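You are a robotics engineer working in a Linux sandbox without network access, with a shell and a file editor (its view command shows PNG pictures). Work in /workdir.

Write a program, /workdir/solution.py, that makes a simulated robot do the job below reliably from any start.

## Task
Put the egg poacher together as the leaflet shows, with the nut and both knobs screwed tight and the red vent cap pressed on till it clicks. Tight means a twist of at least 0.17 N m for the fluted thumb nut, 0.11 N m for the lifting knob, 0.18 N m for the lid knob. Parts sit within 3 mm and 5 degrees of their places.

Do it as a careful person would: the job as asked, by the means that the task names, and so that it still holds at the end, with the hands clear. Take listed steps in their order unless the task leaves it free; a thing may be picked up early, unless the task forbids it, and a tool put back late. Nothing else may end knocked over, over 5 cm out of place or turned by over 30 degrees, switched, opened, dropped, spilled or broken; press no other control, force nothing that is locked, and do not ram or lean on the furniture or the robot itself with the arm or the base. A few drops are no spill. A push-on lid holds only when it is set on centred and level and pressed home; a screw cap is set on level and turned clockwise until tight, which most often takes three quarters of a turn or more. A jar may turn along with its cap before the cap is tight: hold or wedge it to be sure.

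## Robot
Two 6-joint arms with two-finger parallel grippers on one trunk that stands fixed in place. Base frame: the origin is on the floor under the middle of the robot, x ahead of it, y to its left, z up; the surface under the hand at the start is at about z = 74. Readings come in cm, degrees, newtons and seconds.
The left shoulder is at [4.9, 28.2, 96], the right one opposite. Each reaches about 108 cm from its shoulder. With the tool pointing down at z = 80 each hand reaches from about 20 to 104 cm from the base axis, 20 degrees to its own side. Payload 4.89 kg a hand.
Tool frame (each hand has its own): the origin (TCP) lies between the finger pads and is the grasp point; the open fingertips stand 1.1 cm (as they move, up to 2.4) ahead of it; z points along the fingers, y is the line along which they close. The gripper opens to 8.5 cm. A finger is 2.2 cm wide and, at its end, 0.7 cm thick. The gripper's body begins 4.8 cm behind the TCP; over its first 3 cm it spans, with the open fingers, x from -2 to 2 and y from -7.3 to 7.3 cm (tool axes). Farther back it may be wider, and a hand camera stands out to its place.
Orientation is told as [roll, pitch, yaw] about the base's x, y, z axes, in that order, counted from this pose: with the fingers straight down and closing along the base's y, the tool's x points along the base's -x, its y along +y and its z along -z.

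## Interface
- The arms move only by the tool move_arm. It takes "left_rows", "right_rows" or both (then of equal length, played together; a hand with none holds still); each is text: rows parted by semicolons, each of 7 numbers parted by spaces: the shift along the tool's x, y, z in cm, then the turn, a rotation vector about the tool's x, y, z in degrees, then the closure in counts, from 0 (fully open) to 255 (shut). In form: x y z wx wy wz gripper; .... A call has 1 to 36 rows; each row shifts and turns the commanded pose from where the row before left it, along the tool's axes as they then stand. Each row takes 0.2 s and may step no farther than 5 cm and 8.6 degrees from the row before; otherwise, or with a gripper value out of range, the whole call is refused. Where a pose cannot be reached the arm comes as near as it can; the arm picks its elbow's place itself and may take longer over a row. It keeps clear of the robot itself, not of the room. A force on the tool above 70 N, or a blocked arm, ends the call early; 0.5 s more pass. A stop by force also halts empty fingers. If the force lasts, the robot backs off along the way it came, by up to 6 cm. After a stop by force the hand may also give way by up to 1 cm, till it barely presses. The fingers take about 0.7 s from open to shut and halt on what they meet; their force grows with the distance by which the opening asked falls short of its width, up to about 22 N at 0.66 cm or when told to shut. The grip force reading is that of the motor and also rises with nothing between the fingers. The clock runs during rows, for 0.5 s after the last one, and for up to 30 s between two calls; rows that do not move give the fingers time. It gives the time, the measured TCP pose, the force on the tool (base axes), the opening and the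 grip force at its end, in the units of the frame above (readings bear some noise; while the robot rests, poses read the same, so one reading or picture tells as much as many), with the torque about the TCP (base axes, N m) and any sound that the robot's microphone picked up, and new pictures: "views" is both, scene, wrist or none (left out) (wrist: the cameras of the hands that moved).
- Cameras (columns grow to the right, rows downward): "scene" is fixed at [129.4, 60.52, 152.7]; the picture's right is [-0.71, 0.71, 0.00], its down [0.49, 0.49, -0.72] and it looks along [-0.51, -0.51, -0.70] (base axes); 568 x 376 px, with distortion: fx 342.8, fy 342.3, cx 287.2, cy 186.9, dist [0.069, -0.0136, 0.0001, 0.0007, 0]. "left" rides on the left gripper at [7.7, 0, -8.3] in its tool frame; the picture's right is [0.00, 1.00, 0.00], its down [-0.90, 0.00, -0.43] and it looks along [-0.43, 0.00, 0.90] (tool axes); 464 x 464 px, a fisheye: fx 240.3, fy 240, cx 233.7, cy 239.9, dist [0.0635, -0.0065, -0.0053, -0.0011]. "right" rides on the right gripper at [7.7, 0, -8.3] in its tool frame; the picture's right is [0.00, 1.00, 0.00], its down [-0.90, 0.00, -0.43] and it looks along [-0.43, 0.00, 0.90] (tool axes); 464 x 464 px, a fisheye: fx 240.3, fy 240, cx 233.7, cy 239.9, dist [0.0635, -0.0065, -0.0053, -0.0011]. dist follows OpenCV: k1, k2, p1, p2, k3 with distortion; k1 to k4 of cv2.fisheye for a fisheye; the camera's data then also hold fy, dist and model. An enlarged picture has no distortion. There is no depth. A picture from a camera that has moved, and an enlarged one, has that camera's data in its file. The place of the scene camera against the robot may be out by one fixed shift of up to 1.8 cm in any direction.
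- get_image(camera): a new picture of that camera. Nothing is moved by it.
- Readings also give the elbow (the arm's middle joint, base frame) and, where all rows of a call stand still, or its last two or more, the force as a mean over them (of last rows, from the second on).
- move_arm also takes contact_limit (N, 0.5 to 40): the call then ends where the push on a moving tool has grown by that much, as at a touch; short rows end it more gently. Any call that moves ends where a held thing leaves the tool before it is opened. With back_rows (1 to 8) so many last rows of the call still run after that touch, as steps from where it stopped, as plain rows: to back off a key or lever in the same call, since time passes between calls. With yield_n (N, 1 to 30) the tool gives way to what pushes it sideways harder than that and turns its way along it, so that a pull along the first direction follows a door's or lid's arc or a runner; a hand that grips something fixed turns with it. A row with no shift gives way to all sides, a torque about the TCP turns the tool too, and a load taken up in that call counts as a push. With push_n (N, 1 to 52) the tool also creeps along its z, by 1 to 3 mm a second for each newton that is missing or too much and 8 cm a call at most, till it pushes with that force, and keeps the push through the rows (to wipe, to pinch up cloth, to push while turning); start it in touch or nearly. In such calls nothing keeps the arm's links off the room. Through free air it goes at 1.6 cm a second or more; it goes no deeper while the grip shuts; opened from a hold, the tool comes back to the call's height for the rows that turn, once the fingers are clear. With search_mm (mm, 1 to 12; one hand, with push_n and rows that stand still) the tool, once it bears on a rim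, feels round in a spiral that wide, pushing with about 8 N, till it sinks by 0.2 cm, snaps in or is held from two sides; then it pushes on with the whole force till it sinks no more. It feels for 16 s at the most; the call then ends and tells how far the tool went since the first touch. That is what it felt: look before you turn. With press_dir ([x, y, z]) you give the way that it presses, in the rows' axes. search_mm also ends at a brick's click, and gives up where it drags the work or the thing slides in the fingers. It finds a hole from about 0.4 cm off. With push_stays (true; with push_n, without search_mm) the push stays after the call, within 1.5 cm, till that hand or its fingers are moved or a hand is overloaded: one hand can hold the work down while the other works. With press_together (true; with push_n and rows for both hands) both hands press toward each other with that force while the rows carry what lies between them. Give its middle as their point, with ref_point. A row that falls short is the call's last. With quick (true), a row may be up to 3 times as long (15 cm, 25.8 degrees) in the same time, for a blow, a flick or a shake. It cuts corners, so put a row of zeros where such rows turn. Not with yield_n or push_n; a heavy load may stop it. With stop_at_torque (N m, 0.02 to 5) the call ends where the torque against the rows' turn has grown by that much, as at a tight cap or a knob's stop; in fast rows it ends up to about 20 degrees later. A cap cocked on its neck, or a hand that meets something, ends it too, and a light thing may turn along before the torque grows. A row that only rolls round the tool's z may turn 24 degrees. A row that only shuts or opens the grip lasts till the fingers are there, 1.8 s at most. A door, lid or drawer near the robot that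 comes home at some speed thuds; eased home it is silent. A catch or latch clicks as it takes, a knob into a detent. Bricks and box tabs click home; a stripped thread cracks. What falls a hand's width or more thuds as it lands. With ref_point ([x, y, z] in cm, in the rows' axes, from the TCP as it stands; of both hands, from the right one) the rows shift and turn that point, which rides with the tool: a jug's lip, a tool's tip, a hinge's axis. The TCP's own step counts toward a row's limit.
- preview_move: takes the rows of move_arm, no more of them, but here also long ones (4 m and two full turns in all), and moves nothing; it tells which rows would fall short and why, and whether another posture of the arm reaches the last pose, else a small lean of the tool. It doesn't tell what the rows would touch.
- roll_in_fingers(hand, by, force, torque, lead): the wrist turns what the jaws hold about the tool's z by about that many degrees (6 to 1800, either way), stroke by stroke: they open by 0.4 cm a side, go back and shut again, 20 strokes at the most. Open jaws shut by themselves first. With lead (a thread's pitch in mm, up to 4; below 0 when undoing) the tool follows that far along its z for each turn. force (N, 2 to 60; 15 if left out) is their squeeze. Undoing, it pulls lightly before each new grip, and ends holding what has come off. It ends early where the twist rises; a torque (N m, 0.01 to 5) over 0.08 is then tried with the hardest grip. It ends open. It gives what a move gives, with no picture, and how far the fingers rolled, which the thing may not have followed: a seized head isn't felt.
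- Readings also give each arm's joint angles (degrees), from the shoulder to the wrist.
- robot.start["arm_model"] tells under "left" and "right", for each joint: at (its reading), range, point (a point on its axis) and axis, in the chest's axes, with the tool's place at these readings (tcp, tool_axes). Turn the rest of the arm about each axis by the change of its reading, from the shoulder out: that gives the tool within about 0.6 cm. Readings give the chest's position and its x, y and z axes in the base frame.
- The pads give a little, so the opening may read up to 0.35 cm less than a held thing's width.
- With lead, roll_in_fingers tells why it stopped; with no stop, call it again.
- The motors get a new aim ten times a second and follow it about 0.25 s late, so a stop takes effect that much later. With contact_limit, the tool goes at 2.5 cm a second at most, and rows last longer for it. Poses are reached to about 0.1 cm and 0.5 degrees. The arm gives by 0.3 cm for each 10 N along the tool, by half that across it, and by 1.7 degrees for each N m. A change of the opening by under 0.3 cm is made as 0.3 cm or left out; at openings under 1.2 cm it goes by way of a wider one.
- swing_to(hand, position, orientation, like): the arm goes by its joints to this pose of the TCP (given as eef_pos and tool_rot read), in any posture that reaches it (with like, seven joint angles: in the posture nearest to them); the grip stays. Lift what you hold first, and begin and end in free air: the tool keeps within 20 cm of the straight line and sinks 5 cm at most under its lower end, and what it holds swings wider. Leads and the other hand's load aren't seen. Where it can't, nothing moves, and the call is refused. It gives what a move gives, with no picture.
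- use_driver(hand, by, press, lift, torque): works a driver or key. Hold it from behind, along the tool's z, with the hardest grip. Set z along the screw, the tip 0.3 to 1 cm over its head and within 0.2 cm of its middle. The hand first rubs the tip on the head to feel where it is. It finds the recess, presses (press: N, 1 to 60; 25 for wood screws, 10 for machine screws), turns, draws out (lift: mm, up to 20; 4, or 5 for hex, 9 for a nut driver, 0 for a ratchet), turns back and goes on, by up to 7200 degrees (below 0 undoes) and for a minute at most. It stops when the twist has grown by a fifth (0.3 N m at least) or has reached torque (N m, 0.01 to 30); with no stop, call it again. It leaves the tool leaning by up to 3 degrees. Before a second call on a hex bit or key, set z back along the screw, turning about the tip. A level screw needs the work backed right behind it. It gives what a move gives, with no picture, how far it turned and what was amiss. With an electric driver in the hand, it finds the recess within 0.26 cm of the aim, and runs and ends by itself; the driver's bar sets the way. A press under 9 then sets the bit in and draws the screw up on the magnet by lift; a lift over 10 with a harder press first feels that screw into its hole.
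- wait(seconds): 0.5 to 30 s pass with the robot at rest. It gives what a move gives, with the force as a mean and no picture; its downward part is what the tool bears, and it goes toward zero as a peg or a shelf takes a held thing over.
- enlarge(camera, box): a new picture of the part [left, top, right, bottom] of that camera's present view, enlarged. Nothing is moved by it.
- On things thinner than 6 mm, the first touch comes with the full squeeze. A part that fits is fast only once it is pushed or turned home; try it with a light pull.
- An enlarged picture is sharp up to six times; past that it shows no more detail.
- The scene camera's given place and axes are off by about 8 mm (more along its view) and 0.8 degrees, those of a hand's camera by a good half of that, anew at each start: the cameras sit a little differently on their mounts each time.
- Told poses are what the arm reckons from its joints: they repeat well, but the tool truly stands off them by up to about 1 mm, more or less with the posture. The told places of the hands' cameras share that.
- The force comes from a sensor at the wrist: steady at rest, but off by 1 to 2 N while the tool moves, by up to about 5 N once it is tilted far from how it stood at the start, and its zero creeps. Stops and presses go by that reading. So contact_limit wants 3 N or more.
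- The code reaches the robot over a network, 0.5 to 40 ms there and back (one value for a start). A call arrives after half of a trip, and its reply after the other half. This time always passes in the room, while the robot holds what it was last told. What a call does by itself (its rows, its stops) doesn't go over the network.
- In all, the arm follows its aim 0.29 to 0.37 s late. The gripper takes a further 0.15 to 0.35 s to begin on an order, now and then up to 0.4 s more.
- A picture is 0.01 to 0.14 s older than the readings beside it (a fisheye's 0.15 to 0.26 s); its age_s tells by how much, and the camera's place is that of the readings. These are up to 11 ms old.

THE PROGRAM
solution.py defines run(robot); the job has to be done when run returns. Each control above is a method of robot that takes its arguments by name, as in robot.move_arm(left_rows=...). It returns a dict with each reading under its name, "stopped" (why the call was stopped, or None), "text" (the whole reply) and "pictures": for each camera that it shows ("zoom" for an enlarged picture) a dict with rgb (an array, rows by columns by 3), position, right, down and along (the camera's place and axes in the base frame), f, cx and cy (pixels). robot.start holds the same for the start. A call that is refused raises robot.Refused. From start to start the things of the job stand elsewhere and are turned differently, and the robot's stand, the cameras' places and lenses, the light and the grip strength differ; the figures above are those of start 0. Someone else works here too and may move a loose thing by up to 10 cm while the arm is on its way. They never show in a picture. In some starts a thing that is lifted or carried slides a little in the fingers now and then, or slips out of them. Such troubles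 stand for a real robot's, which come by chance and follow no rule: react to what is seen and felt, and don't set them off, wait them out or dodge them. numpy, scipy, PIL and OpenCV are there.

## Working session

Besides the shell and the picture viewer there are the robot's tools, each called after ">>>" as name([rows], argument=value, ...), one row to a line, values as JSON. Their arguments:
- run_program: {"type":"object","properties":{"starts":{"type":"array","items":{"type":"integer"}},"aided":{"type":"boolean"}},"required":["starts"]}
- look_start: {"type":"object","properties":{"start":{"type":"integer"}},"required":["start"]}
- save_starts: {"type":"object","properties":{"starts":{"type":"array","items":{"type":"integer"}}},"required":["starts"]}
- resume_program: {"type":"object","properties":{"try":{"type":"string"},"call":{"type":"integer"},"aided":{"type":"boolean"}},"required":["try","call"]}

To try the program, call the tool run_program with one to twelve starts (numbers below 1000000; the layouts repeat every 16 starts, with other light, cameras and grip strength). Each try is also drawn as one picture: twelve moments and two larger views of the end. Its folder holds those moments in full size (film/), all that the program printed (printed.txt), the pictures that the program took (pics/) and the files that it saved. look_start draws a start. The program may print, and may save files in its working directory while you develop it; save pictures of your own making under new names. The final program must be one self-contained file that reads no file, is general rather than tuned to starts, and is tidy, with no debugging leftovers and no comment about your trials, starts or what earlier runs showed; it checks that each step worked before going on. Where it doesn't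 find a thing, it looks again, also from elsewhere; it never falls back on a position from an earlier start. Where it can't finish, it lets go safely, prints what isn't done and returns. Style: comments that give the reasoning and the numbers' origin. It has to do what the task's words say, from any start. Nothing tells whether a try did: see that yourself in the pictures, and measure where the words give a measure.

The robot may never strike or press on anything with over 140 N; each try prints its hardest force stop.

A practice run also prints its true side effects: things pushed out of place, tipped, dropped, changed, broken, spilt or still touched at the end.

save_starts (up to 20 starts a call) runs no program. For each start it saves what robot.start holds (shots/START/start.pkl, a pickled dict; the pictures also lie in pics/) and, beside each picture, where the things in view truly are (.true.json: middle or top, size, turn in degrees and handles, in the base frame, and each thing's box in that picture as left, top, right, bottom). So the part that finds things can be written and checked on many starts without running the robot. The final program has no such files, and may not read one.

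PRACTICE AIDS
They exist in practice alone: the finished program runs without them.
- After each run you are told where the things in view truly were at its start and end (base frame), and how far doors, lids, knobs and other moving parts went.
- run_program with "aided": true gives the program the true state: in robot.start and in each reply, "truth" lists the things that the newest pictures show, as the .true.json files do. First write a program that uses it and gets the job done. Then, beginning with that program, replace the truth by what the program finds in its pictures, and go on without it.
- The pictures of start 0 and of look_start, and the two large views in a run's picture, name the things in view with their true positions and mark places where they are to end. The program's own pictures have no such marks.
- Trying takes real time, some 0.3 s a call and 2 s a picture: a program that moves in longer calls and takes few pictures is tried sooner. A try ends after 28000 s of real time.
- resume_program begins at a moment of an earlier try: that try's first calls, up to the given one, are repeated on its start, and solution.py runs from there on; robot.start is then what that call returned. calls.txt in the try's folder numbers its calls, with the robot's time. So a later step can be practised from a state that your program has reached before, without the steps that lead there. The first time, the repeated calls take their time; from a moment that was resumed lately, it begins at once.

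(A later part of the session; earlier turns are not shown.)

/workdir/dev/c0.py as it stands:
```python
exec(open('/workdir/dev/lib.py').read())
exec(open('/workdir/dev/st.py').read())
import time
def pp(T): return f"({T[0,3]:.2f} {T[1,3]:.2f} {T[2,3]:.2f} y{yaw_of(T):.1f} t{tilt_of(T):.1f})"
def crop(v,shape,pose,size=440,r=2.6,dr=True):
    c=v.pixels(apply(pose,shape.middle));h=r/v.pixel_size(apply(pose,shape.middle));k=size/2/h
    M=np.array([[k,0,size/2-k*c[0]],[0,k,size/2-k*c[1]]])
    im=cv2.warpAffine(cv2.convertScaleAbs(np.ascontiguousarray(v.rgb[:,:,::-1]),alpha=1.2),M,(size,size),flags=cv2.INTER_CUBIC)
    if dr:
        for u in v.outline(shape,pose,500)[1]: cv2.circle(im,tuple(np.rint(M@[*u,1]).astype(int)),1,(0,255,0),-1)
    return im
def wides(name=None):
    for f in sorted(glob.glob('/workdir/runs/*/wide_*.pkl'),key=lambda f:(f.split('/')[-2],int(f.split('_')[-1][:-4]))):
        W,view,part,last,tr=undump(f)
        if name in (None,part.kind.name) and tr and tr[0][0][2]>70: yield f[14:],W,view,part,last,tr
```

```bash
cd /workdir; cat src/70_fit* src/45_hand*
```

```text
# ----------------------------------------------------------------------------
# Handling: taking a part, seeing how it lies in the fingers, setting it down
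# ----------------------------------------------------------------------------

BEYOND = 0.6             # cm past its goal that a part is lowered if it meets nothing: twice the error of its hold


def in_fingers(hold):
    """How a held part can stray: it slides along the pads and swings about the
    line through them; across them it can only seem to move."""
    x, y, z = hold[:3, :3].T
    swing = np.r_[np.cross(apply(hold, (0, 0, 1)), y) * math.radians(1), y]
    return np.array([np.r_[0.15 * x, 0, 0, 0], np.r_[0.15 * z, 0, 0, 0], 1.5 * swing,
                     np.r_[0.03 * y, 0, 0, 0], np.r_[0, 0, 0, 0.5 * z]]).T


class Handler(Surveyor):
    def seize(self, part, hand, grip):
        """Grips a part and sees how it lies in the fingers."""
        kind, planned = part.kind, part.pose
        back = planned @ grip.hold @ shift(z=-BACK_OFF)
        sweep = 180 if kind in (CUP, LID, NUT, LIFTING_KNOB) else 10
        part.misses.append((hand, planned @ grip.hold))      # unless all goes well
        if self.screens(part, (back @ hand.camera)[:3, 3])[1] > 0.6 or not part.loose:
            self.travel(hand, back, grip.opening)
            self.measure(hand, part, sweep=sweep)
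        else:                # from there it is hidden, so it is measured first from another side
            self.measure(self.go_to_see(part.middle, 18 + kind.shape.radius, part=part), part, sweep=sweep)
            self.travel(hand, back, grip.opening)
        far, angle = gap(planned, part.pose)
        if angle > 35 or (far > 0.5 or angle > 4) and self.table_costs(hand, part, part.pose, [grip])[0] == np.inf:
            raise Trouble(f"the {kind.name} needs another grip")
        self.grasp(hand, part, grip, part.pose @ grip.hold)
        part.misses = []
        # The fingers have centred the part, and turned it if it has flats.
        views = self.views_of(hand, part, 0.7)
        pose, share = locate(kind, views, part.pose, 0.5, 25 * (kind is PLATE), on_the_level(part.pose))
        if share > LEAST_SHARE:
            part.pose = pose
        hand.part, hand.grip, hand.hold = part, grip, inv(part.pose) @ hand.pose
        pose, share = fit(kind.shape, views, part.pose, in_fingers(hand.hold))
        hand.taken = hand.hold, inv(part.pose) @ pose, share

    def take(self, part, move):
        hand = move.hand
        self.seize(part, hand, move.grip)
        if move.draw is not None:
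            hand.line(move.draw @ raised(hand.aim, 0.2), 0.4, contact_limit=2 * TOUCH)
        hand.line(hand.aim @ shift(z=-BACK_OFF), 0.8)
        self.check_hold(hand)

    def grasp(self, hand, part, grip, tool):
        """Comes in along the fingers and shuts them; backs out if they meet anything or nothing."""
        hand.settle(tool @ shift(z=1 - BACK_OFF))
        if not hand.line(tool, 0.5, contact_limit=TOUCH + 2)["stopped"] and gap(hand.pose, tool)[0] < 0.5:
            if gap(hand.pose, tool)[0] > 0.15:
                hand.settle(tool)
            hand.move_fingers(0)
            # The pads give by up to 0.35 cm, and a cup gripped across its rim gives too.
            # Rolled fingers meet a part's sides at heights up to 1.5 cm apart, and stay wider.
            if 0.92 * grip.width - 0.35 < hand.opening < grip.width + 0.35 + 1.5 * abs(tool[2, 1]):
                return
            hand.move_fingers(grip.opening)
        hand.line(tool @ shift(z=-BACK_OFF), 0.8)
        part.lost = part.loose
        if part.loose:
            self.look_around(tool[:3, 3])
        raise Trouble(f"the {part.kind.name} was not gripped")

    def see_hold(self, hand):
        """Sees how the held part lies now; gives by how much it has slid since it was taken (cm).
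        The same fit was made then, so the fit's own error cancels."""
        self.check_hold(hand)
        shape, (hold, bias, first_share) = hand.part.kind.shape, hand.taken
        expected, views = hand.pose @ inv(hold), self.views_of(hand, hand.part, 1.0)
        pose, share = fit(shape, views, expected, in_fingers(hold))
        if share < 0.85 * first_share:
            grain = max(0.1, shape.radius / 45)
            steps = math.degrees(1.3 * grain / shape.radius) * np.arange(-9, 10)
            turned = [hand.pose @ turn(y=swing, z=spin) @ inv(hold)
                      for swing in steps[abs(steps) < 15] for spin in steps[abs(steps) < 5]]
            found = ranked(shape, views, turned, 1.0, grain, 80, hand.pose[:3, [0, 2]].T)[0]
            searched = fit(shape, views, found, in_fingers(hold))
            pose, share = searched if searched[1] > share + 0.05 else (pose, share)
        if share < 0.55 * first_share:
            return np.inf
        hand.hold = bias @ inv(pose) @ hand.pose
        return np.linalg.norm(apply(hand.held_pose, shape.corners) - apply(expected, shape.corners), axis=1).max()

    def lower(self, hand, goal, height):
        """Lowers the held part from height above goal till it touches; gives the height that is left."""
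        above, hand.tare = raised(goal @ hand.hold, height), None
        if not hand.line(above, 0.5, contact_limit=TOUCH + 2)["stopped"]:
            hand.settle(above)
            self.check_hold(hand)
            hand.tare = hand.force
            depth = height + BEYOND
            hand.line(raised(hand.aim, -depth), max(0.1, depth / (ROWS_A_CALL - 1)), contact_limit=TOUCH)
        self.check_hold(hand)
        return hand.held_pose[2, 3] - goal[2, 3]

    def let_go(self, hand, back):
        """Opens without pressing, and draws the hand away to the pose back."""
        hand.part.pose = hand.held_pose
        if hand.push > 3:
            hand.line(raised(hand.aim, -GIVE[2] * (1 - hand.push)))
        hand.move_fingers(hand.grip.opening)
        hand.part = hand.tare = None
        hand.line(back, 0.8, still=1)

    def touch_down(self, hand, pose):
        """Brings the held part down on the table at pose, by touch. Gives whether it lies as planned."""
        kind, back = hand.part.kind, pose @ hand.hold @ shift(z=-BACK_OFF)
        self.travel(hand, back)
        seen = self.see_hold(hand) < np.inf
        left = self.lower(hand, pose, 1.5)
        # If its hold is not known, an early touch may also be its own hanging edge.
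        if left > (1.0 if seen else 1.0 + 0.25 * kind.shape.radius):
            self.blocked.append(apply(pose, kind.shape.corners))
            hand.line(back, 0.5)
            raise Trouble("something lies on the spot")
        return seen and abs(left) < 0.4

    def put_down(self, hand, pose, doubted=False):
        """Sets the held part on the table; a doubted or tilted one is then looked at from all sides."""
        part = hand.part
        part.lost = not self.touch_down(hand, pose) or doubted or tilt_of(pose) > 1
        self.let_go(hand, hand.pose @ shift(z=-BACK_OFF))
        part.pose, part.fallen = level(*part.pose[:2, 3], self.table, yaw_of(part.pose)), False
        if not part.lost and self.screens(part, (hand.pose @ hand.camera)[:3, 3])[1] > 0.6:
            self.measure(hand, part, sweep=10)

    def park(self, hand, doubted=True):
        """Sets what the hand holds on a free spot near by."""
        hand.part.pose = hand.held_pose
        move = self.stand(hand.part, [Move(0, hand, hand.grip._replace(hold=hand.hold), None)])
        self.put_down(hand, move.goal, doubted)

    def stand_up(self, part):
        part.lost = True         # if no grip is found, it is looked at anew
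        move = self.stand(part, self.takes(part))
        part.lost = False
        self.take(part, move)
        self.put_down(move.hand, move.goal, True)

    def empty(self, hand):
        self.check_hold(hand)
        if hand.part and hand.part.base:      # it may be on its thread
            self.let_go(hand, raised(hand.pose, BACK_OFF))
        elif hand.part:
            self.park(hand)

    def put_right(self):
        """Empties the hands, looks for what was missed, and stands up what has fallen."""
        for hand in self.hands:
            self.empty(hand)
        if any(part.lost and not part.loose for part in self.parts):
            self.find_pan()
        for _ in range(6):
            for part in self.parts:
                if part.lost:
                    self.find_again(part)
            fallen = [part for part in self.parts if part.fallen]
            if not fallen:
                return
            self.stand_up(fallen[0])
        raise Trouble(f"the {fallen[0].kind.name} can't be stood up")


# ----------------------------------------------------------------------------
# Driving one hand
# ----------------------------------------------------------------------------

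ROWS_A_CALL = 36
SHUT = 255
TOUCH = 4.0              # N; the force reading is off by up to 2 N in motion
SHARPEST_BOX = 78        # px; an enlarged picture is sharp up to six times
LEAST_FIELD = 8.0        # cm; a closer view shows more detail than the shapes have
GIVE = np.array([0.015, 0.015, 0.03])    # cm per N across and along an upright tool, as stated


class Trouble(Exception):
    """A step did not work; it may be tried again."""


# A blank or blocked picture leaves a fit nothing to work on, which numpy and OpenCV tell by their own errors.
SETBACKS = (Trouble, ValueError, IndexError, cv2.error)


def straight(start, goal, step, step_angle=6.0):
    """Evenly spaced poses on the straight line from start (left out) to goal."""
    six = six_of(inv(start) @ goal)
    count = math.ceil(max(np.linalg.norm(six[:3]) / step, np.linalg.norm(six[3:]) / step_angle, 1))
    return [start @ nudge(six * k / count) for k in range(1, count + 1)]


def paced(poses, pace):
    """Picks one pose a row from a finely drawn way: at most pace cm and twice
    as many degrees apart, and slow at ends and bends, where the arm's lag
    would cut the corner."""
    fine = np.array(poses[:1].tolist() + [p for a, b in zip(poses, poses[1:]) for p in straight(a, b, 0.25, 0.5)])
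    steps = np.array([six_of(inv(a) @ b) for a, b in zip(fine, fine[1:])])
    length = np.maximum(np.linalg.norm(steps[:, :3], axis=1), np.linalg.norm(steps[:, 3:], axis=1) / 2) + 1e-9
    at = np.r_[0, np.cumsum(length)]
    heading = np.diff(fine[:, :3, 3], axis=0) / length[:, None]
    bends = np.r_[0, at[1:-1][np.linalg.norm(np.diff(heading, axis=0), axis=1) > 0.4], at[-1]]
    picked, k = [], 0
    while k < len(fine) - 1:
        stride = min(pace, 0.7 + 0.45 * abs(bends - at[k]).min())
        k = max(k + 1, np.searchsorted(at, at[k] + stride, "right") - 1)
        picked.append(fine[k])
    return picked


class Hand:
    """An arm with its gripper and camera, and their latest readings."""

    def __init__(self, robot, name):
        self.robot, self.name = robot, name
        chest = shift(*robot.start["chest position"])
        chest[:3, :3] = np.transpose(robot.start["chest axes"])
        self.arm = Arm(robot.start["arm_model"][name], chest)
        self.read(robot.start)
        self.aim = self.pose         # the commanded pose, from which rows count
        self.first_view = View(robot.start["pictures"][name])
        self.camera = inv(self.pose) @ self.first_view.told
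        self.mount = np.eye(4)       # the camera's error, once it is measured
        self.closure = 0
        self.part = self.grip = None
        self.hold = None             # the tool's pose in the held part's frame, as last seen
        self.taken = None            # that pose as it was taken, what a free fit then got wrong, and its share
        self.tare = None             # the free force reading, while the hand works in touch
        self.heard = ""

    def read(self, reply):
        def get(key):
            return np.array(reply[f"{self.name}_{key}"], float)

        self.pose = shift(*get("eef_pos"))
        self.pose[:3, :3] = Rotation.from_euler("xyz", get("tool_rot"), degrees=True).as_matrix() @ TOOL_DOWN[:3, :3]
        self.opening = float(get("opening"))
        self.force, self.torque = get("contact_force"), get("wrist_torque")

    def call(self, control, **arguments):
        try:
            reply = getattr(self.robot, control)(**arguments)
        except self.robot.Refused as refusal:
            self.aim = self.pose
            raise Trouble(f"a move was refused: {refusal}")
        # After a slip the fingers need a moment to shut and show it.
        self.read(self.robot.wait(seconds=1) if "left the tool" in reply["text"] else reply)
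        self.heard += reply["text"]
        if "leant on" in reply["text"]:
            self.arm.spare += 0.7
            reply["stopped"] = reply["stopped"] or "the arm touched something"
        bent = np.zeros(3) if self.tare is None else GIVE * (self.force - self.tare)
        # The arm lands within about 0.05 cm and 0.3 degrees of its aim, by chance;
        # chasing that would double it. A larger difference is no chance.
        off = six_of(inv(self.aim) @ shift(*-bent) @ self.pose)
        lost = bool(reply["stopped"]) or control != "move_arm"
        shares = [1.0 if lost or np.linalg.norm(v) > most else 0.25 for v, most in ((off[:3], 0.11), (off[3:], 0.5))]
        self.aim = self.aim @ nudge(off * np.repeat(shares, 3))
        return reply

    @property
    def posture(self):
        return self.arm.solve(self.pose)[0]

    @property
    def push(self):
        """How hard the hand presses down."""
        return 0.0 if self.tare is None else self.force[2] - self.tare[2]

    @property
    def held_pose(self):
        return self.pose @ inv(self.hold)

    def play(self, poses, still=0, closures=None, **options):
        """One row for each pose, then some that stand still. Gives the last reply."""
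        poses = list(poses) or [self.aim]
        poses += poses[-1:] * still
        closures = closures or [self.closure] * len(poses)
        for first in range(0, len(poses), ROWS_A_CALL):
            rows = []
            for pose, closure in zip(poses[first:first + ROWS_A_CALL], closures[first:]):
                rows.append(" ".join(f"{v:.4f}" for v in six_of(inv(self.aim) @ pose)) + f" {closure}")
                self.aim = pose
            reply = self.call("move_arm", **{f"{self.name}_rows": ";".join(rows)}, **options)
            if reply["stopped"]:
                break
        return reply

    def line(self, goal, step=1.0, **options):
        return self.play(straight(self.aim, goal, step, min(6.0, 4 * step)), **options)

    def settle(self, goal, step=0.6):
        """Goes straight to a pose near by, as exactly as the arm can."""
        for _ in range(3):
            if self.line(goal, step, still=1)["stopped"]:
                raise Trouble("the hand met something")
            far, angle = gap(self.pose, goal)
            if far < 0.11 and angle < 0.5:
                return

    def set_closure(self, opening):
        self.closure = int(np.clip(round(SHUT * (1 - opening / FULL_OPENING)), 0, SHUT))

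    def move_fingers(self, opening):
        """They begin up to 0.75 s late and need 0.7 s for their whole way."""
        self.set_closure(opening)
        return self.play([self.aim], still=4)

    def blinds(self):
        return [(solid, self.pose) for solid in hand_solids(round(self.opening, 1))]

    def picture(self):
        return View(self.robot.get_image(camera=self.name)["pictures"][self.name], self.mount, self.blinds())

    def close_up(self, points, margin=0.5):
        """An enlarged picture of these points, with margin cm around them."""
        view = copy.copy(self.first_view)
        view.pose = self.pose @ self.camera @ self.mount
        size = view.rgb.shape[0]
        uv = np.clip(view.pixels(points), 0, size)
        low, high = uv.min(0), uv.max(0)
        pixel = view.pixel_size(points.mean(0))
        side = int(np.clip(max(*(high - low + 2 * margin / pixel), LEAST_FIELD / pixel), SHARPEST_BOX, 0.8 * size))
        left, top = (int(v) for v in np.clip((low + high - side) / 2, 0, size - side))
        reply = self.robot.enlarge(camera=self.name, box=[left, top, left + side, top + side])
        return View(reply["pictures"]["zoom"], self.mount, self.blinds())
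```

```bash
cd /workdir; cat src/80_job*
```

```text
# ----------------------------------------------------------------------------
# The job
# ----------------------------------------------------------------------------

# The stud's radius, height over the seat and pitch (cm) are measured; tight (N m) is the task's. The
# trivet and the lid would turn along, so they are pressed down (N) while the thread runs and as it tightens.
Thread = namedtuple("Thread", "radius height pitch tight running_push tightening_push")
# seats are poses in the frame of the part named by on. The part is brought in
# rise cm above its seat and can first touch entry cm above it. It is in if it
# comes to rest between the heights rests: one that is well past its entry slides
# home by itself, and one that goes deeper has caught and swung in the fingers.
Step = namedtuple("Step", "kind on seats rise entry rests thread", defaults=[(-0.35, 0.55), None])


def any_turn(x, z):
    return [level(x, 0, z, a) for a in ALL_ROUND]


CUP_STEP = Step(CUP, PLATE, [level(0, 0, -2.3, a) @ shift(HOLE_RING) for a in HOLES], 8.0, 3.2)
STEPS = [
    Step(HANDLE, PAN, [HANDLE_SEAT], 4.5, 2.4),
    Step(NUT, PAN, any_turn(13.6, 6.2), 3.5, 0.8, (0.4, 1.0), Thread(0.3, 0.8, 0.11, 0.17, 2, 2)),
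    Step(TRIVET, PAN, [level(0, 0, 0.4, a) for a in (0, 120, 240)], 8.5, 6.7),
    Step(PLATE, TRIVET, [level(0, 0, 3.25, a) for a in (0, 90, 180, 270)], 5.5, 3.4),
    Step(LIFTING_KNOB, PLATE, any_turn(0, 1.85), 4.0, 0.8, (0.4, 1.0), Thread(0.395, 0.7, 0.12, 0.11, 8, 18)),
    CUP_STEP, CUP_STEP, CUP_STEP, CUP_STEP,
    Step(LID, PAN, [level(0, 0, 6.3, VENT)], 4.0, 0.9, (-0.35, 0.25)),
    Step(GUARD, LID, any_turn(0, 4.82), 5.0, 2.1),
    Step(LID_KNOB, LID, any_turn(0, 6.02), 4.0, 0.9, (0.3, 1.0), Thread(0.39, 0.88, 0.12, 0.18, 11, 24)),
    Step(CAP, LID, any_turn(6.0, 3.02), 4.0, 1.1, (-0.2, 0.45)),
]
STEP_OF = {step.kind: step for step in STEPS}
SEATED = 0.25            # cm; the task allows 0.3
MOST_SLIDE = 0.45        # cm; a part that has slid farther is set down and taken anew
MOST_SHIFT, MOST_TURN = 0.15, 2.5        # half of what the task allows
SIDE_STEP = 0.12         # cm; about what a chamfer makes up for
SIDE_STEPS = [(0, 0), (0, 0), (1, 0), (-1, 0), (0, 1), (0, -1), (0, 0), (1, 1), (-1, -1), (1, -1), (-1, 1)]
ROLL_A_ROW = 20          # degrees; 24 are allowed
HARD_GRIP = 3.0          # the cost from which a grip is so strained that the part is better swept nearer
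ATTEMPTS = 14           # at one step, counting its checks
TABLE = 74.0             # the stated height; the survey measures it


class Fitter(Handler):
    def place_of(self, kind):
        """Where a part sits in the finished poacher."""
        step = STEP_OF.get(kind)
        return self.place_of(step.on) @ step.seats[0] if step else self.the(PAN).pose

    def goal_of(self, step):
        poses = self.place_of(step.on) @ np.array(step.seats)
        taken = [rider.pose for rider in self.the(step.on).riders if rider.kind is step.kind]
        free = np.array([pose for pose in poses if all(flat_gap(pose, other) > 2 for other in taken)])
        return Goal(free, raised(free, step.rise), [g for g in step.kind.grips if g.fits], step.thread is not None)

    def shut_in(self, kind):
        """The loose parts that this one, in its place, would touch or make hard to grip."""
        later = self.supposing([p for p in self.parts if p.kind is not kind] + [Part(kind, self.place_of(kind))])
        for part in self.parts:
            if part.loose and part.kind is not kind:
                apart = later.the(kind).distance(apply(part.pose, part.kind.shape.corners)).min()
                if apart < 1.5 or (apart < 15 and later.ease(part) > max(2.5, self.ease(part) + 0.3)):
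                    yield part

    def aside(self, part):
        return self.detour(part, part.pose, self.goal_of(STEP_OF[part.kind]))

    def next_move(self, parts, goal):
        """The next move that brings one of parts toward the goal: the part to move,
        the move, and whether it ends at the goal."""
        moves = [(part, move, True) for part in parts if (move := self.direct(part, part.pose, goal))]
        moves = moves or [(part, move, False) for part in parts if (move := self.detour(part, part.pose, goal))]
        if moves:
            return min(moves, key=lambda option: option[1].cost)
        for other in sorted(self.parts, key=lambda other: flat_gap(other.pose, parts[0].pose)):
            if other.loose and other is not parts[0] and flat_gap(other.pose, parts[0].pose) < 30:
                without = self.supposing([part for part in self.parts if part is not other])
                if without.ease(parts[0]) < np.inf and (move := self.aside(other)):
                    return other, move, False
        return parts[0], self.stand(parts[0], self.takes(parts[0])), False

    def fetch(self, kind, goal):
        """Takes a part with a grip that suits the goal; gives the hand and the pose to go to."""
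        for _ in range(8):
            self.put_right()
            part, move, final = self.next_move([part for part in self.parts if part.kind is kind and part.loose], goal)
            self.take(part, move)
            if final:
                return move.hand, move.goal
            self.put_down(move.hand, move.goal)
        raise Trouble(f"the {kind.name} could not be brought within reach")

    def make_room(self, kind):
        """Moves away the loose parts that this one would shut in."""
        for part in list(self.shut_in(kind)):
            if move := self.aside(part):
                self.take(part, move)
                self.put_down(move.hand, move.goal)

    def sweep_in(self):
        """While the handle is still loose, pushes into reach with it what lies too far off."""
        for part in self.parts:
            while (part.loose and part.kind not in (HANDLE, TRIVET) and part.swept < 3
                   and self.ease_alone(part, part.pose) > HARD_GRIP and (goal := self.sweeps(part))):
                part.swept += 1
                hand, start = self.fetch(HANDLE, goal)
                stroke = goal.entries[self.goal_costs(hand, hand.part, hand.grip, goal).argmin()] @ inv(start)
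                self.touch_down(hand, start)
                # It glides just over the table, so as to catch even a flat part.
                hand.line(raised(hand.pose, 0.12 - GIVE[2] * hand.push), still=1)
                hand.line(stroke @ hand.aim, 0.4, contact_limit=2 * TOUCH)
                part.pose, part.lost = stroke @ part.pose, True
                hand.line(shift(*-0.15 * stroke[:3, 3]) @ raised(hand.aim, 0.3), 0.5)
                hand.line(hand.aim @ shift(z=-BACK_OFF))
                self.park(hand, False)
                self.put_right()

    def look_pose(self, hand, kind, hover):
        """From where the hand sees the seat. The handle hides the pins below it and
        the lid the whole pan, so these two are held to one side."""
        if kind is HANDLE:
            poses = np.array([hover @ shift(y=y) for y in (5, -5)])
        elif kind is LID:
            axis = level(*self.the(PAN).pose[:3, 3])
            aside = shift(*(-10 * hover[:3, 0] * [1, 1, 0] + 8 * UP)) @ hover
            poses = np.array([axis @ turn(z=a) @ inv(axis) @ aside for a in sorted(range(-180, 180, 30), key=abs)])
        else:
            return hover
        costs = self.pose_costs(hand, poses, hand.opening, [hand.part], self.load_of(hand))
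        return poses[np.argmin(costs + 0.15 * np.arange(len(poses)))]

    def find_stud(self, hand, thread, seat):
        """A thread must be met within 0.15 cm, so the seat is corrected by a close-up of its stud alone."""
        shape = Shape([stud(thread.radius, 0, thread.height)], floor=-1)
        views = [hand.close_up(apply(seat, shape.corners))]
        found, share = fit(shape, views, search(shape, views, [seat], 0.45, 0.03), np.eye(6, 2) * 0.1, (3, 2.5))
        return found if share > 0.5 else seat

    def insert(self, hand, step, seat):
        """Lines the held part up with its seat by sight, and lowers it in; what catches is tried again."""
        part, kind, base = hand.part, step.kind, self.the(step.on)
        for _ in range(6):
            self.travel(hand, self.look_pose(hand, kind, raised(base.pose @ seat @ hand.hold, step.rise)))
            if self.see_hold(hand) > MOST_SLIDE:
                raise Trouble(f"the {kind.name} has slid in the fingers")
            before = base.pose
            focus = (base.pose @ seat)[:3, 3] + min(step.entry, 2.4) * UP
            self.measure(hand, base, 1.0, 0, None if step.thread or step.on is PAN else focus)
            if kind is LID:      # the bit of rim in view only shows that the pan is still there
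                base.move(before)
            goal = self.find_stud(hand, step.thread, base.pose @ seat) if step.thread else base.pose @ seat
            goal = shift(*part.allowance) @ goal
            if kind in (HANDLE, LID):
                self.travel(hand, raised(goal @ hand.hold, step.rise))
            left = self.lower(hand, goal, step.entry + 0.4)
            if step.rests[0] < left < step.rests[1]:
                return
            self.allow_for_catch(hand)
            hand.line(raised(hand.pose, step.rise - left), 0.5)
        raise Trouble(f"the {kind.name} does not go in")

    def allow_for_catch(self, hand):
        """A wall or a chamfer pushes the hand the way that the part should go. Without
        such a push, the next tries go once more by sight and then a little to each side."""
        part, pushed = hand.part, np.zeros(2) if hand.tare is None else (hand.force - hand.tare)[:2]
        part.catches += 1
        if np.linalg.norm(pushed) > 1.3 and np.linalg.norm(part.allowance) < 2.5 * SIDE_STEP:
            part.allowance = part.allowance + SIDE_STEP * pushed / np.linalg.norm(pushed)
        else:
            part.allowance = SIDE_STEP * np.array(SIDE_STEPS[part.catches % len(SIDE_STEPS)])

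    def free_roll(self, hand, way):
        """How far the wrist can roll from here, clockwise (way 1) or back (-1)."""
        angles = np.arange(5, 340, 5)
        poses = np.array([hand.aim @ turn(z=way * a) for a in angles])
        q, ok = hand.arm.solve(poses)
        # Where the arm has little room already, it is enough not to lose any.
        room = self.arm_room(hand, q, hand.grip.opening, [hand.part])
        ok &= room > min(LEAST_ROOM, room[0] - 0.1)
        return 5 * int(np.argmin(np.r_[ok, False]))

    def regrip(self, hand, tool):
        """Opens, rolls back as far as the wrist can by whole flats, and shuts again about tool."""
        period = hand.part.kind.period or 5
        unloaded = raised(hand.aim, GIVE[2] * hand.push)
        hand.play([unloaded])
        hand.move_fingers(hand.grip.opening)
        hand.tare = None
        angle = self.free_roll(hand, -1) // period * period
        rows = math.ceil(angle / ROLL_A_ROW)
        hand.play([hand.aim @ turn(z=-angle * k / rows) for k in range(1, rows + 1)], still=1)
        hand.settle(tool_pose(tool, yaw_of(hand.pose)))
        hand.tare, zero = hand.force, hand.torque[2]
        hand.move_fingers(0)
        self.check_hold(hand)
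        return zero

    def start_thread(self, hand, thread):
        """The first stroke goes about the part's own axis, however it lies in the fingers."""
        # The fingers centre it between them; any offset seen that way is the camera's error.
        hand.hold = hand.hold @ shift(y=inv(hand.hold)[1, 3])
        axis = level(*hand.held_pose[:3, 3])
        first = raised(hand.aim, GIVE[2] * (hand.push - min(thread.running_push, 5)))
        angles = np.arange(8, self.free_roll(hand, 1), 8)
        hand.play([first] + [axis @ level(0, 0, -thread.pitch * a / 360, -a) @ inv(axis) @ first for a in angles],
                  stop_at_torque=0.12)
        self.check_hold(hand)

    def screw(self, hand, thread):
        """Runs the held nut or knob down its thread, stroke by stroke, and tightens it."""
        part, lift = hand.part, hand.grip.hold[2, 3]
        x, y, height = hand.held_pose[:3, 3] + lift * UP
        home = (part.base.pose @ part.seat)[2, 3] + lift
        hand.hold = hand.grip.hold
        # Every thread is home within seven turns.
        for _ in range(16):
            zero = self.regrip(hand, (x, y, max(height, home)))
            pressed = raised(hand.aim, -GIVE[2] * thread.running_push)
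            angle = self.free_roll(hand, 1)
            angles = np.linspace(0, angle, math.ceil(angle / ROLL_A_ROW) + 1)
            reply = hand.play([pressed] + [pressed @ level(0, 0, thread.pitch * a / 360, a) for a in angles],
                              stop_at_torque=min(0.65 * thread.tight, 0.09))
            height = hand.pose[2, 3]
            if reply["stopped"] or height < home + 0.05:
                if self.free_roll(hand, 1) < 45:
                    zero = self.regrip(hand, (x, y, max(height, home)))
                if self.tighten(hand, thread, zero, (x, y, max(height, home))):
                    if height > home + SEATED + 0.1:
                        self.unscrew(hand, thread)
                        raise Trouble(f"the {part.kind.name} was stuck above its seat")
                    part.fast = True
                    return
        raise Trouble(f"the {part.kind.name} does not get tight")

    def unscrew(self, hand, thread):
        """Turns the held nut or knob back till it comes off."""
        hand.play([raised(hand.aim, GIVE[2] * hand.push)])
        hand.tare = None
        for _ in range(2):
            hand.call("roll_in_fingers", hand=hand.name, by=-1800, lead=-10 * thread.pitch, force=30)
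            if hand.opening < hand.grip.width + 0.3:
                hand.part.part_from_base()
                hand.line(raised(hand.pose, 3), 0.5)
                return

    def tighten(self, hand, thread, zero, tool):
        """Turns on by small steps, reading the twist at rest, till it is well over
        the task's figure: the reading is uncertain by 0.03 N m."""
        aim = raised(hand.aim, GIVE[2] * (hand.push - thread.tightening_push))
        twists = []
        for angle in range(0, 42, 3):
            hand.play([aim @ turn(z=angle)], still=2)
            twists.append(hand.torque[2] - zero)
            if twists[-1] > thread.tight + 0.06:
                return True
        if hand.part.kind is NUT and max(twists) > 0.1:
            return self.wring(hand, thread, tool)
        return max(twists) > thread.tight + 0.035

    def wring(self, hand, thread, tool):
        """On the smooth nut a weak grip slips little above the task's figure. But the nut creeps on
        under the slipping fingers, by about 1 degree or 0.01 N m for each 300 degrees of theirs.
        The pads relax as soon as the wrist halts, so only the higher readings tell the twist."""
        twists = []
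        for _ in range(10):
            zero = self.regrip(hand, tool)
            aim = hand.aim
            for angle in range(15, self.free_roll(hand, 1) + 1, 15):
                hand.play([aim @ turn(z=angle)])
                twists.append(hand.torque[2] - zero)
                crept = 0.01 * 15 * len(twists) / 300
                if len(twists) >= 10 and np.percentile(twists, 80) + crept > thread.tight + 0.04:
                    return True
        return False

    def press_cap(self, cap):
        """Presses the cap home with the shut fingertips, harder by steps, till it snaps on."""
        tip = cap.pose[:3, 3] + (tip_ahead(0) + CAP.shape.corners[:, 2].max()) * UP
        tools = np.array([tool_pose(tip, yaw) for yaw in ALL_ROUND])
        options = [(cost + gap(hand.pose, tool)[1] / 200 + flat_gap(hand.pose, tool) / 50, hand, tool)
                   for hand in self.hands for cost, tool in zip(self.pose_costs(hand, tools, 0, [cap]), tools)]
        _, hand, tool = min(options, key=lambda option: option[0])
        self.travel(hand, raised(tool, 4), 0)
        hand.settle(raised(tool, 1.8))
        hand.tare, hand.heard = hand.force, ""
        hand.line(raised(tool, -0.2), 0.1, contact_limit=TOUCH)
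        # Push fits take up to 45 N, so a cap that bears more without a sound is on already.
        for _ in range(10):
            cap.fast = "snap" in hand.heard or "click" in hand.heard or hand.push > 48
            if cap.fast or hand.pose[2, 3] < tool[2, 3] - 0.6:
                break
            hand.line(raised(hand.aim, -GIVE[2] * min(10, 53 - hand.push)), 0.1, still=2)
        cap.fast &= abs(hand.pose[2, 3] - tool[2, 3]) < SEATED + 0.1
        hand.line(raised(hand.pose, 4), 0.4)
        hand.tare = None

    def install(self, step):
        """Brings a part to its place and leaves it there."""
        if step.kind is HANDLE:
            self.sweep_in()
        if step.kind in (HANDLE, LID):
            self.make_room(step.kind)
        hand, place = self.fetch(step.kind, self.goal_of(step))
        part, base, seat = hand.part, self.the(step.on), inv(self.place_of(step.on)) @ place
        base.recount_turn(self.place_of(step.on))
        try:
            self.insert(hand, step, seat)
        except Trouble:
            # A trivet dropped over the pan may land in its place, where a search could hardly tell it from the floor.
            if step.kind is TRIVET and part.lost and flat_gap(part.pose, place) < 12:
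                part.pose, part.lost = base.pose @ seat, False
                part.join(base, step.seats[0])
            raise
        part.join(base, seat if step.kind is CUP else step.seats[0])
        if step.thread:
            self.start_thread(hand, step.thread)
            self.screw(hand, step.thread)
        self.leave_seated(hand)

    def leave_seated(self, hand):
        part = hand.part
        self.let_go(hand, raised(hand.pose, BACK_OFF))
        part.pose = part.base.pose @ part.seat

    def best_grip(self, part, poses, spins=False):
        """The hand and grip that can take a seated part through these poses."""
        goal = Goal(poses, raised(poses, BACK_OFF), [g for g in part.kind.grips if g.fits and g.cost < 0.8], spins)
        options = [(self.goal_costs(hand, part, grip, goal).max() + grip.cost + flat_gap(hand.pose, part.pose) / 50,
                    hand, grip) for hand in self.hands for grip in goal.grips]
        cost, hand, grip = min(options, key=lambda option: option[0])
        if cost == np.inf:
            raise Trouble(f"the {part.kind.name} can't be gripped where it sits")
        return hand, grip

    def finish(self, part):
        """Makes sure that a part sits as it should, and puts right what doesn't."""
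        thread = STEP_OF[part.kind].thread
        for _ in range(5):
            correction = self.inspect(part)
            if thread and not part.fast:
                hand, grip = self.best_grip(part, part.pose[None], True)
                self.seize(part, hand, grip)
                hand.tare = hand.force
                self.screw(hand, thread)
                self.leave_seated(hand)
            elif part.kind is CAP and not part.fast:
                self.press_cap(part)
            elif correction:
                self.adjust(part, correction)
            else:
                part.checked = True
                return
        raise Trouble(f"the {part.kind.name} does not sit as it should")

    def see_seated(self, hand, part):
        """Measures a fitted part and what it sits on; gives whether it is there."""
        kind, base, pan = part.kind, part.base, self.the(PAN)
        if self.the(LID).loose:
            self.measure(hand, pan, 1.0)
        if base is not pan:
            self.measure(hand, base, 1.0, 180 * (kind in (LIFTING_KNOB, LID_KNOB)))
        views = self.views_of(hand, part, 1.0)
        pose, _ = locate(kind, views, part.pose, 0.8, 180 if STEP_OF[kind].thread or kind is TRIVET else 10,
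                         DROOPING if kind is HANDLE else UPRIGHT)
        there = shows(part, views, pose) and flat_gap(pose, base.pose @ part.seat) < 0.6
        if there:
            part.pose = level(*pose[:2, 3], part.pose[2, 3], yaw_of(pose))
        return there or part.fast and kind is not CAP        # a tight thread has been felt, and needs no picture

    def inspect(self, part):
        """Looks at a fitted part from above, if need be from two sides. Gives the shift and turn that
        would set it straight, or None if it is. With a knob that is the part which it holds
        fast: tightening may have turned that along."""
        kind, base = part.kind, part.base
        judged = base if kind in (LIFTING_KNOB, LID_KNOB) else part
        point = judged.middle if kind is HANDLE else np.r_[judged.pose[:2, 3], judged.middle[2]]
        hand = self.go_to_see(point, 20 + judged.kind.shape.radius)
        if not (self.see_seated(hand, part)
                or self.see_seated(self.go_to_see(point, 20 + judged.kind.shape.radius, yaw_of(hand.pose) + 90), part)):
            part.part_from_base()
            part.lost = True
            raise Trouble(f"the {kind.name} is not in its place")
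        if kind is CUP and self.correction(base):      # the cup has turned the plate
            self.the(LIFTING_KNOB).checked = False
        if kind in (TRIVET, PLATE, CUP):
            return self.correction(part, base.pose @ part.seat, kind is TRIVET)
        return self.correction(base) if judged is base else None

    def correction(self, part, place=None, shifts=True):
        """The shift and turn that bring a part to its place, or None if they are small.
        A part that hangs in a hole or on a stud can only be turned."""
        place = self.place_of(part.kind) if place is None else place
        off = (place - part.pose)[:2, 3] * shifts
        angle = wrap(yaw_of(place) - yaw_of(part.pose), part.kind.period)
        return (off, angle) if abs(angle) > MOST_TURN or np.linalg.norm(off) > MOST_SHIFT else None

    def adjust(self, part, correction):
        """Grips a seated part, lifts it a little with what hangs on it, and sets it straight."""
        off, angle = correction
        shares = np.linspace(0, 1, math.ceil(abs(angle) / 15) + 2)
        poses = np.array([shift(*off * k) @ part.pose @ turn(z=angle * k) for k in shares])
        hand, grip = self.best_grip(part, poses)
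        tools = poses @ grip.hold
        self.travel(hand, tools[0] @ shift(z=-BACK_OFF), grip.opening)
        self.grasp(hand, part, grip, tools[0])
        lifted = raised(tools, 0.25)
        hand.line(lifted[0], 0.1)
        hand.play([pose for a, b in zip(lifted, lifted[1:]) for pose in straight(a, b, 0.1, 5)], still=1)
        hand.line(tools[-1], 0.1, still=1, contact_limit=TOUCH + 2)
        hand.move_fingers(grip.opening)
        hand.line(raised(hand.pose, BACK_OFF), 0.8)
        judged = part.base if STEP_OF[part.kind].thread else part
        judged.move(poses[-1] @ inv(part.pose) @ judged.pose)

    def to_do(self):
        """The leaflet's steps whose parts have not been seen to sit as they should, each with its part if it is on."""
        joined, steps = [part for part in self.parts if part.base], []
        for step in STEPS:
            part = next((part for part in joined if part.kind is step.kind), None)
            joined = [other for other in joined if other is not part]
            steps += [(step, part)] * (part is None or not part.checked)
        return steps

    def assemble(self):
        """Works through the leaflet; after any trouble it takes up the first open step again."""
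        attempts, fewest = 0, len(STEPS)
        while steps := self.to_do():
            if len(steps) < fewest:
                attempts, fewest = 0, len(steps)
            (step, part), attempts = steps[0], attempts + 1
            if attempts > ATTEMPTS:
                raise Trouble(f"the {step.kind.name} could not be fitted")
            try:
                self.put_right()
                if part and part.base:
                    self.finish(part)
                else:
                    self.install(step)
            except SETBACKS as trouble:
                print(f"Trying again, since {trouble}.")

    def clear_hands(self):
        """Lets go of what is still held, and takes the hands away."""
        for hand in self.hands:
            try:
                self.empty(hand)
                self.rest(hand)
            except Trouble:
                hand.line(hand.aim @ shift(z=-2 * BACK_OFF), contact_limit=2 * TOUCH)


def run(robot):
    fitter = Fitter([Hand(robot, name) for name in ("left", "right")], TABLE)
    try:
        try:
            fitter.survey()
        except SETBACKS as trouble:
            print(f"Looking over the table again, since {trouble}.")
            fitter.survey()
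        fitter.assemble()
        print("The egg poacher is put together.")
    except SETBACKS as trouble:
        print(f"Stopped, since {trouble}. Not done:", ", ".join(step.kind.name for step, _ in fitter.to_do()))
    fitter.clear_hands()
```

```bash
sleep 420; cat /tmp/f3_0.txt /tmp/f3_8.txt; cat /workdir/dev/f1.py
```

```text
0 lifting knob (100.75 3.71 74.00 y3.0 t0.0) far 102 takes 0 prod None 1s 4s
0 lifting knob (107.83 11.28 74.00 y3.0 t0.0) far 106 takes 0 prod None 0s 1s
0 lifting knob (106.73 9.36 74.00 y3.0 t0.0) far 106 takes 0 prod None 0s 1s
0 lifting knob (100.32 3.29 74.00 y3.0 t0.0) far 102 takes 0 prod None 1s 4s
0 cup (81.86 18.37 74.00 y-59.0 t0.0) far 79 takes 818 prod None 7s 0s
0 vent cap (79.26 19.52 74.00 y58.0 t0.0) far 77 takes 1 prod None 2s 0s
1 cup (68.80 25.34 74.00 y-180.0 t0.0) far 65 takes 6 prod None 21s 0s
2 nut (86.25 14.70 74.00 y-29.0 t0.0) far 85 takes 6 prod None 2s 0s
2 nut (86.35 12.05 74.00 y-29.0 t0.0) far 86 takes 5 prod None 2s 0s
2 nut (86.51 8.15 74.00 y-29.0 t0.0) far 87 takes 5 prod None 1s 0s
2 cup (113.40 16.28 74.00 y153.0 t0.0) far 110 takes 0 prod None 0s 1s
2 cup (115.81 14.27 74.00 y153.0 t0.0) far 113 takes 0 prod None 0s 0s
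2 cup (110.24 7.21 74.00 y153.0 t0.0) far 110 takes 0 prod None 0s 2s
2 cup (108.03 5.54 74.00 y153.0 t0.0) far 108 takes 0 prod None 1s 3s
2 vent cap (104.78 -8.32 74.00 y41.0 t0.0) far 104 takes 0 prod None 1s 7s
2 vent cap (100.73 -3.59 74.00 y41.0 t0.0) far 102 takes 0 prod None 1s 14s
2 vent cap (103.68 -4.81 74.00 y41.0 t0.0) far 105 takes 0 prod None 0s 8s
2 vent cap (103.42 -0.31 74.00 y41.0 t0.0) far 106 takes 0 prod None 0s 9s
3 nut (74.85 19.15 74.00 y-133.0 t0.0) far 73 takes 5 prod None 3s 0s
3 nut (76.43 15.20 74.00 y-133.0 t0.0) far 75 takes 55 prod None 2s 0s
3 nut (75.80 17.61 74.00 y-133.0 t0.0) far 74 takes 7 prod None 1s 0s
3 nut (74.72 19.38 74.00 y-133.0 t0.0) far 72 takes 13 prod None 3s 0s
3 cup (73.31 22.73 74.00 y-179.0 t0.0) far 70 takes 131 prod None 5s 0s
3 cup (72.51 22.88 74.00 y-179.0 t0.0) far 69 takes 124 prod None 6s 0s
3 cup (73.03 20.31 74.00 y-179.0 t0.0) far 70 takes 1097 prod None 53s 0s
3 cup (72.02 20.57 74.00 y-166.0 t0.0) far 69 takes 58 prod None 7s 0s
3 vent cap (98.82 5.35 74.00 y-4.0 t0.0) far 100 takes 0 prod None 1s 18s
3 vent cap (100.27 7.88 74.00 y-4.0 t0.0) far 100 takes 0 prod None 1s 13s
3 vent cap (100.92 4.85 74.00 y-4.0 t0.0) far 102 takes 0 prod None 1s 11s
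3 vent cap (99.92 8.96 74.00 y-4.0 t0.0) far 100 takes 0 prod None 1s 14s
5 cup (81.53 27.59 74.00 y8.0 t0.0) far 77 takes 83 prod None 2s 0s
5 cup (109.03 25.10 74.00 y51.0 t0.0) far 104 takes 0 prod None 0s 1s
5 cup (108.68 27.38 74.00 y51.0 t0.0) far 104 takes 0 prod None 0s 1s
5 cup (104.79 22.58 74.00 y51.0 t0.0) far 101 takes 0 prod None 0s 4s
6 vent cap (106.14 -1.58 74.00 y-90.0 t0.0) far 108 takes 0 prod None 0s 1s
6 vent cap (101.69 -10.70 74.00 y-90.0 t0.0) far 101 takes 0 prod None 1s 9s
6 vent cap (104.96 -1.97 74.00 y-90.0 t0.0) far 107 takes 0 prod None 0s 2s
6 vent cap (104.47 -4.24 74.00 y-90.0 t0.0) far 105 takes 0 prod None 0s 3s
7 lifting knob (109.50 40.26 74.00 y71.0 t0.0) far 104 takes 0 prod None 0s 1s
7 lifting knob (109.86 55.56 74.00 y71.0 t0.0) far 105 takes 8 prod None 0s 0s
7 lifting knob (112.89 42.65 74.00 y71.0 t0.0) far 107 takes 0 prod None 0s 0s
7 lifting knob (111.71 41.54 74.00 y71.0 t0.0) far 106 takes 0 prod None 0s 1s
7 cup (109.05 20.10 74.00 y155.0 t0.0) far 105 takes 0 prod None 0s 3s
7 cup (110.30 36.38 74.00 y145.0 t0.0) far 104 takes 0 prod None 0s 3s
7 cup (111.09 36.10 74.00 y145.0 t0.0) far 105 takes 0 prod None 0s 3s
7 cup (115.43 37.47 74.00 y145.0 t0.0) far 110 takes 0 prod None 0s 1s
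7 vent cap (84.88 31.35 74.00 y-109.0 t0.0) far 80 takes 0 prod None 2s 55s
8 lifting knob (56.83 37.08 74.00 y-42.0 t0.0) far 51 takes 12 prod None 6s 0s
8 lifting knob (55.73 35.16 74.00 y-42.0 t0.0) far 50 takes 20 prod None 2s 0s
8 lifting knob (55.88 36.99 74.00 y-42.0 t0.0) far 50 takes 18 prod None 2s 0s
8 lifting knob (55.71 36.26 74.00 y-42.0 t0.0) far 50 takes 34 prod None 1s 0s
9 handle (107.94 13.23 74.00 y60.0 t0.0) far 108 takes 0 prod None 0s 0s
9 handle (107.01 17.76 74.00 y60.0 t0.0) far 106 takes 0 prod None 0s 1s
9 handle (106.93 11.58 74.00 y60.0 t0.0) far 107 takes 0 prod None 0s 0s
9 handle (96.37 7.17 74.00 y60.0 t0.0) far 98 takes 0 prod (np.float64(8.8), 'left', 32, array([-1.6, -5.8])) 0s 3s
9 vent cap (95.23 6.29 74.00 y-66.0 t0.0) far 96 takes 0 prod None 3s 28s
9 vent cap (103.57 14.40 74.00 y-66.0 t0.0) far 101 takes 0 prod None 1s 11s
9 vent cap (104.87 10.54 74.00 y-66.0 t0.0) far 104 takes 0 prod None 1s 7s
9 vent cap (107.00 8.77 74.00 y-66.0 t0.0) far 106 takes 0 prod None 0s 3s
10 cup (107.49 20.33 74.00 y67.0 t0.0) far 104 takes 0 prod None 1s 2s
10 cup (110.11 23.07 74.00 y67.0 t0.0) far 106 takes 0 prod None 0s 1s
10 finger guard (103.18 0.53 74.00 y-89.0 t0.0) far 106 takes 0 prod None 0s 2s
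10 finger guard (99.12 3.68 74.00 y-89.0 t0.0) far 101 takes 0 prod None 1s 6s
10 finger guard (103.05 3.74 74.00 y-89.0 t0.0) far 104 takes 0 prod None 0s 2s
10 finger guard (103.07 2.70 74.00 y-89.0 t0.0) far 105 takes 0 prod None 0s 2s
12 vent cap (101.62 -8.90 74.00 y104.0 t0.0) far 101 takes 0 prod None 1s 10s
12 vent cap (97.41 -2.25 74.00 y104.0 t0.0) far 100 takes 0 prod None 1s 31s
12 vent cap (100.31 -3.32 74.00 y104.0 t0.0) far 102 takes 0 prod None 1s 15s
12 vent cap (102.29 -7.32 74.00 y104.0 t0.0) far 102 takes 0 prod None 1s 10s
13 cup (67.77 24.09 74.00 y-8.0 t0.0) far 64 takes 101 prod None 6s 0s
13 cup (67.85 24.17 74.00 y-8.0 t0.0) far 64 takes 102 prod None 8s 0s
13 cup (67.53 23.57 74.00 y-8.0 t0.0) far 64 takes 104 prod None 6s 0s
15 handle (103.12 -2.29 74.00 y-102.0 t0.0) far 101 takes 0 prod None 0s 2s
15 handle (103.01 -0.98 74.00 y-102.0 t0.0) far 101 takes 0 prod None 0s 2s
15 handle (106.82 7.70 74.00 y-102.0 t0.0) far 108 takes 0 prod None 0s 1s
15 handle (97.43 8.88 74.00 y-102.0 t0.0) far 99 takes 0 prod (np.float64(5.9), 'left', 32, array([ -0., -11.])) 0s 9s
15 cup (108.49 7.27 74.00 y81.0 t0.0) far 108 takes 0 prod None 0s 1s
15 cup (107.61 9.45 74.00 y81.0 t0.0) far 107 takes 0 prod None 0s 1s
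15 cup (102.79 9.03 74.00 y81.0 t0.0) far 102 takes 0 prod None 0s 4s
15 cup (107.11 13.30 74.00 y81.0 t0.0) far 105 takes 0 prod None 0s 1s
15 vent cap (79.14 18.04 74.00 y-8.0 t0.0) far 77 takes 10 prod None 2s 0s
15 vent cap (80.53 15.21 74.00 y-8.0 t0.0) far 79 takes 1 prod None 2s 0s
exec(open('/workdir/dev/c0.py').read())
W=undump('/workdir/runs/043_start89/state_105.pkl');h=W.the(HANDLE);h.pose=level(97.19,10.36,73.94,58.8)
print([ (x.name,x.arm.shoulder.round(1), x.arm.upper, x.arm.fore, x.arm.length, x.arm.offset) for x in W.hands]);print(pp(h.pose),pp(W.the(PAN).pose))
for rolls,offs in (((0,8,-8,15,-15),(0,)),((22,-22),(0,)),((30,-30),(0,)),((0,8,-8,15,-15),(15,-15)),((0,8,-8,15,-15),(30,-30)),((0,),(45,-45))):
    grips=[g for x,width in ((0,2.2),(1.0, 2.25), (3,2.3),(5.0, 2.45), (7.5, 2.55), (10.0, 2.65), (13.0, 2.75),(15.5,2.2)) for g in pinch(0.3,width,[a+o for a in (0,180) for o in offs],-1,x,rolls,play=1.6+abs(offs[0])/15)]
    for hand in W.hands:
        c=W.table_costs(hand,h,h.pose,grips);k=np.argsort(c)[:4]
        print(rolls,offs,hand.name,np.isfinite(c).sum(),[(round(c[i],1),grips[i].hold[:3,3].round(1).tolist(),round(180-tilt_of(grips[i].hold))) for i in k if c[i]<np.inf])
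```

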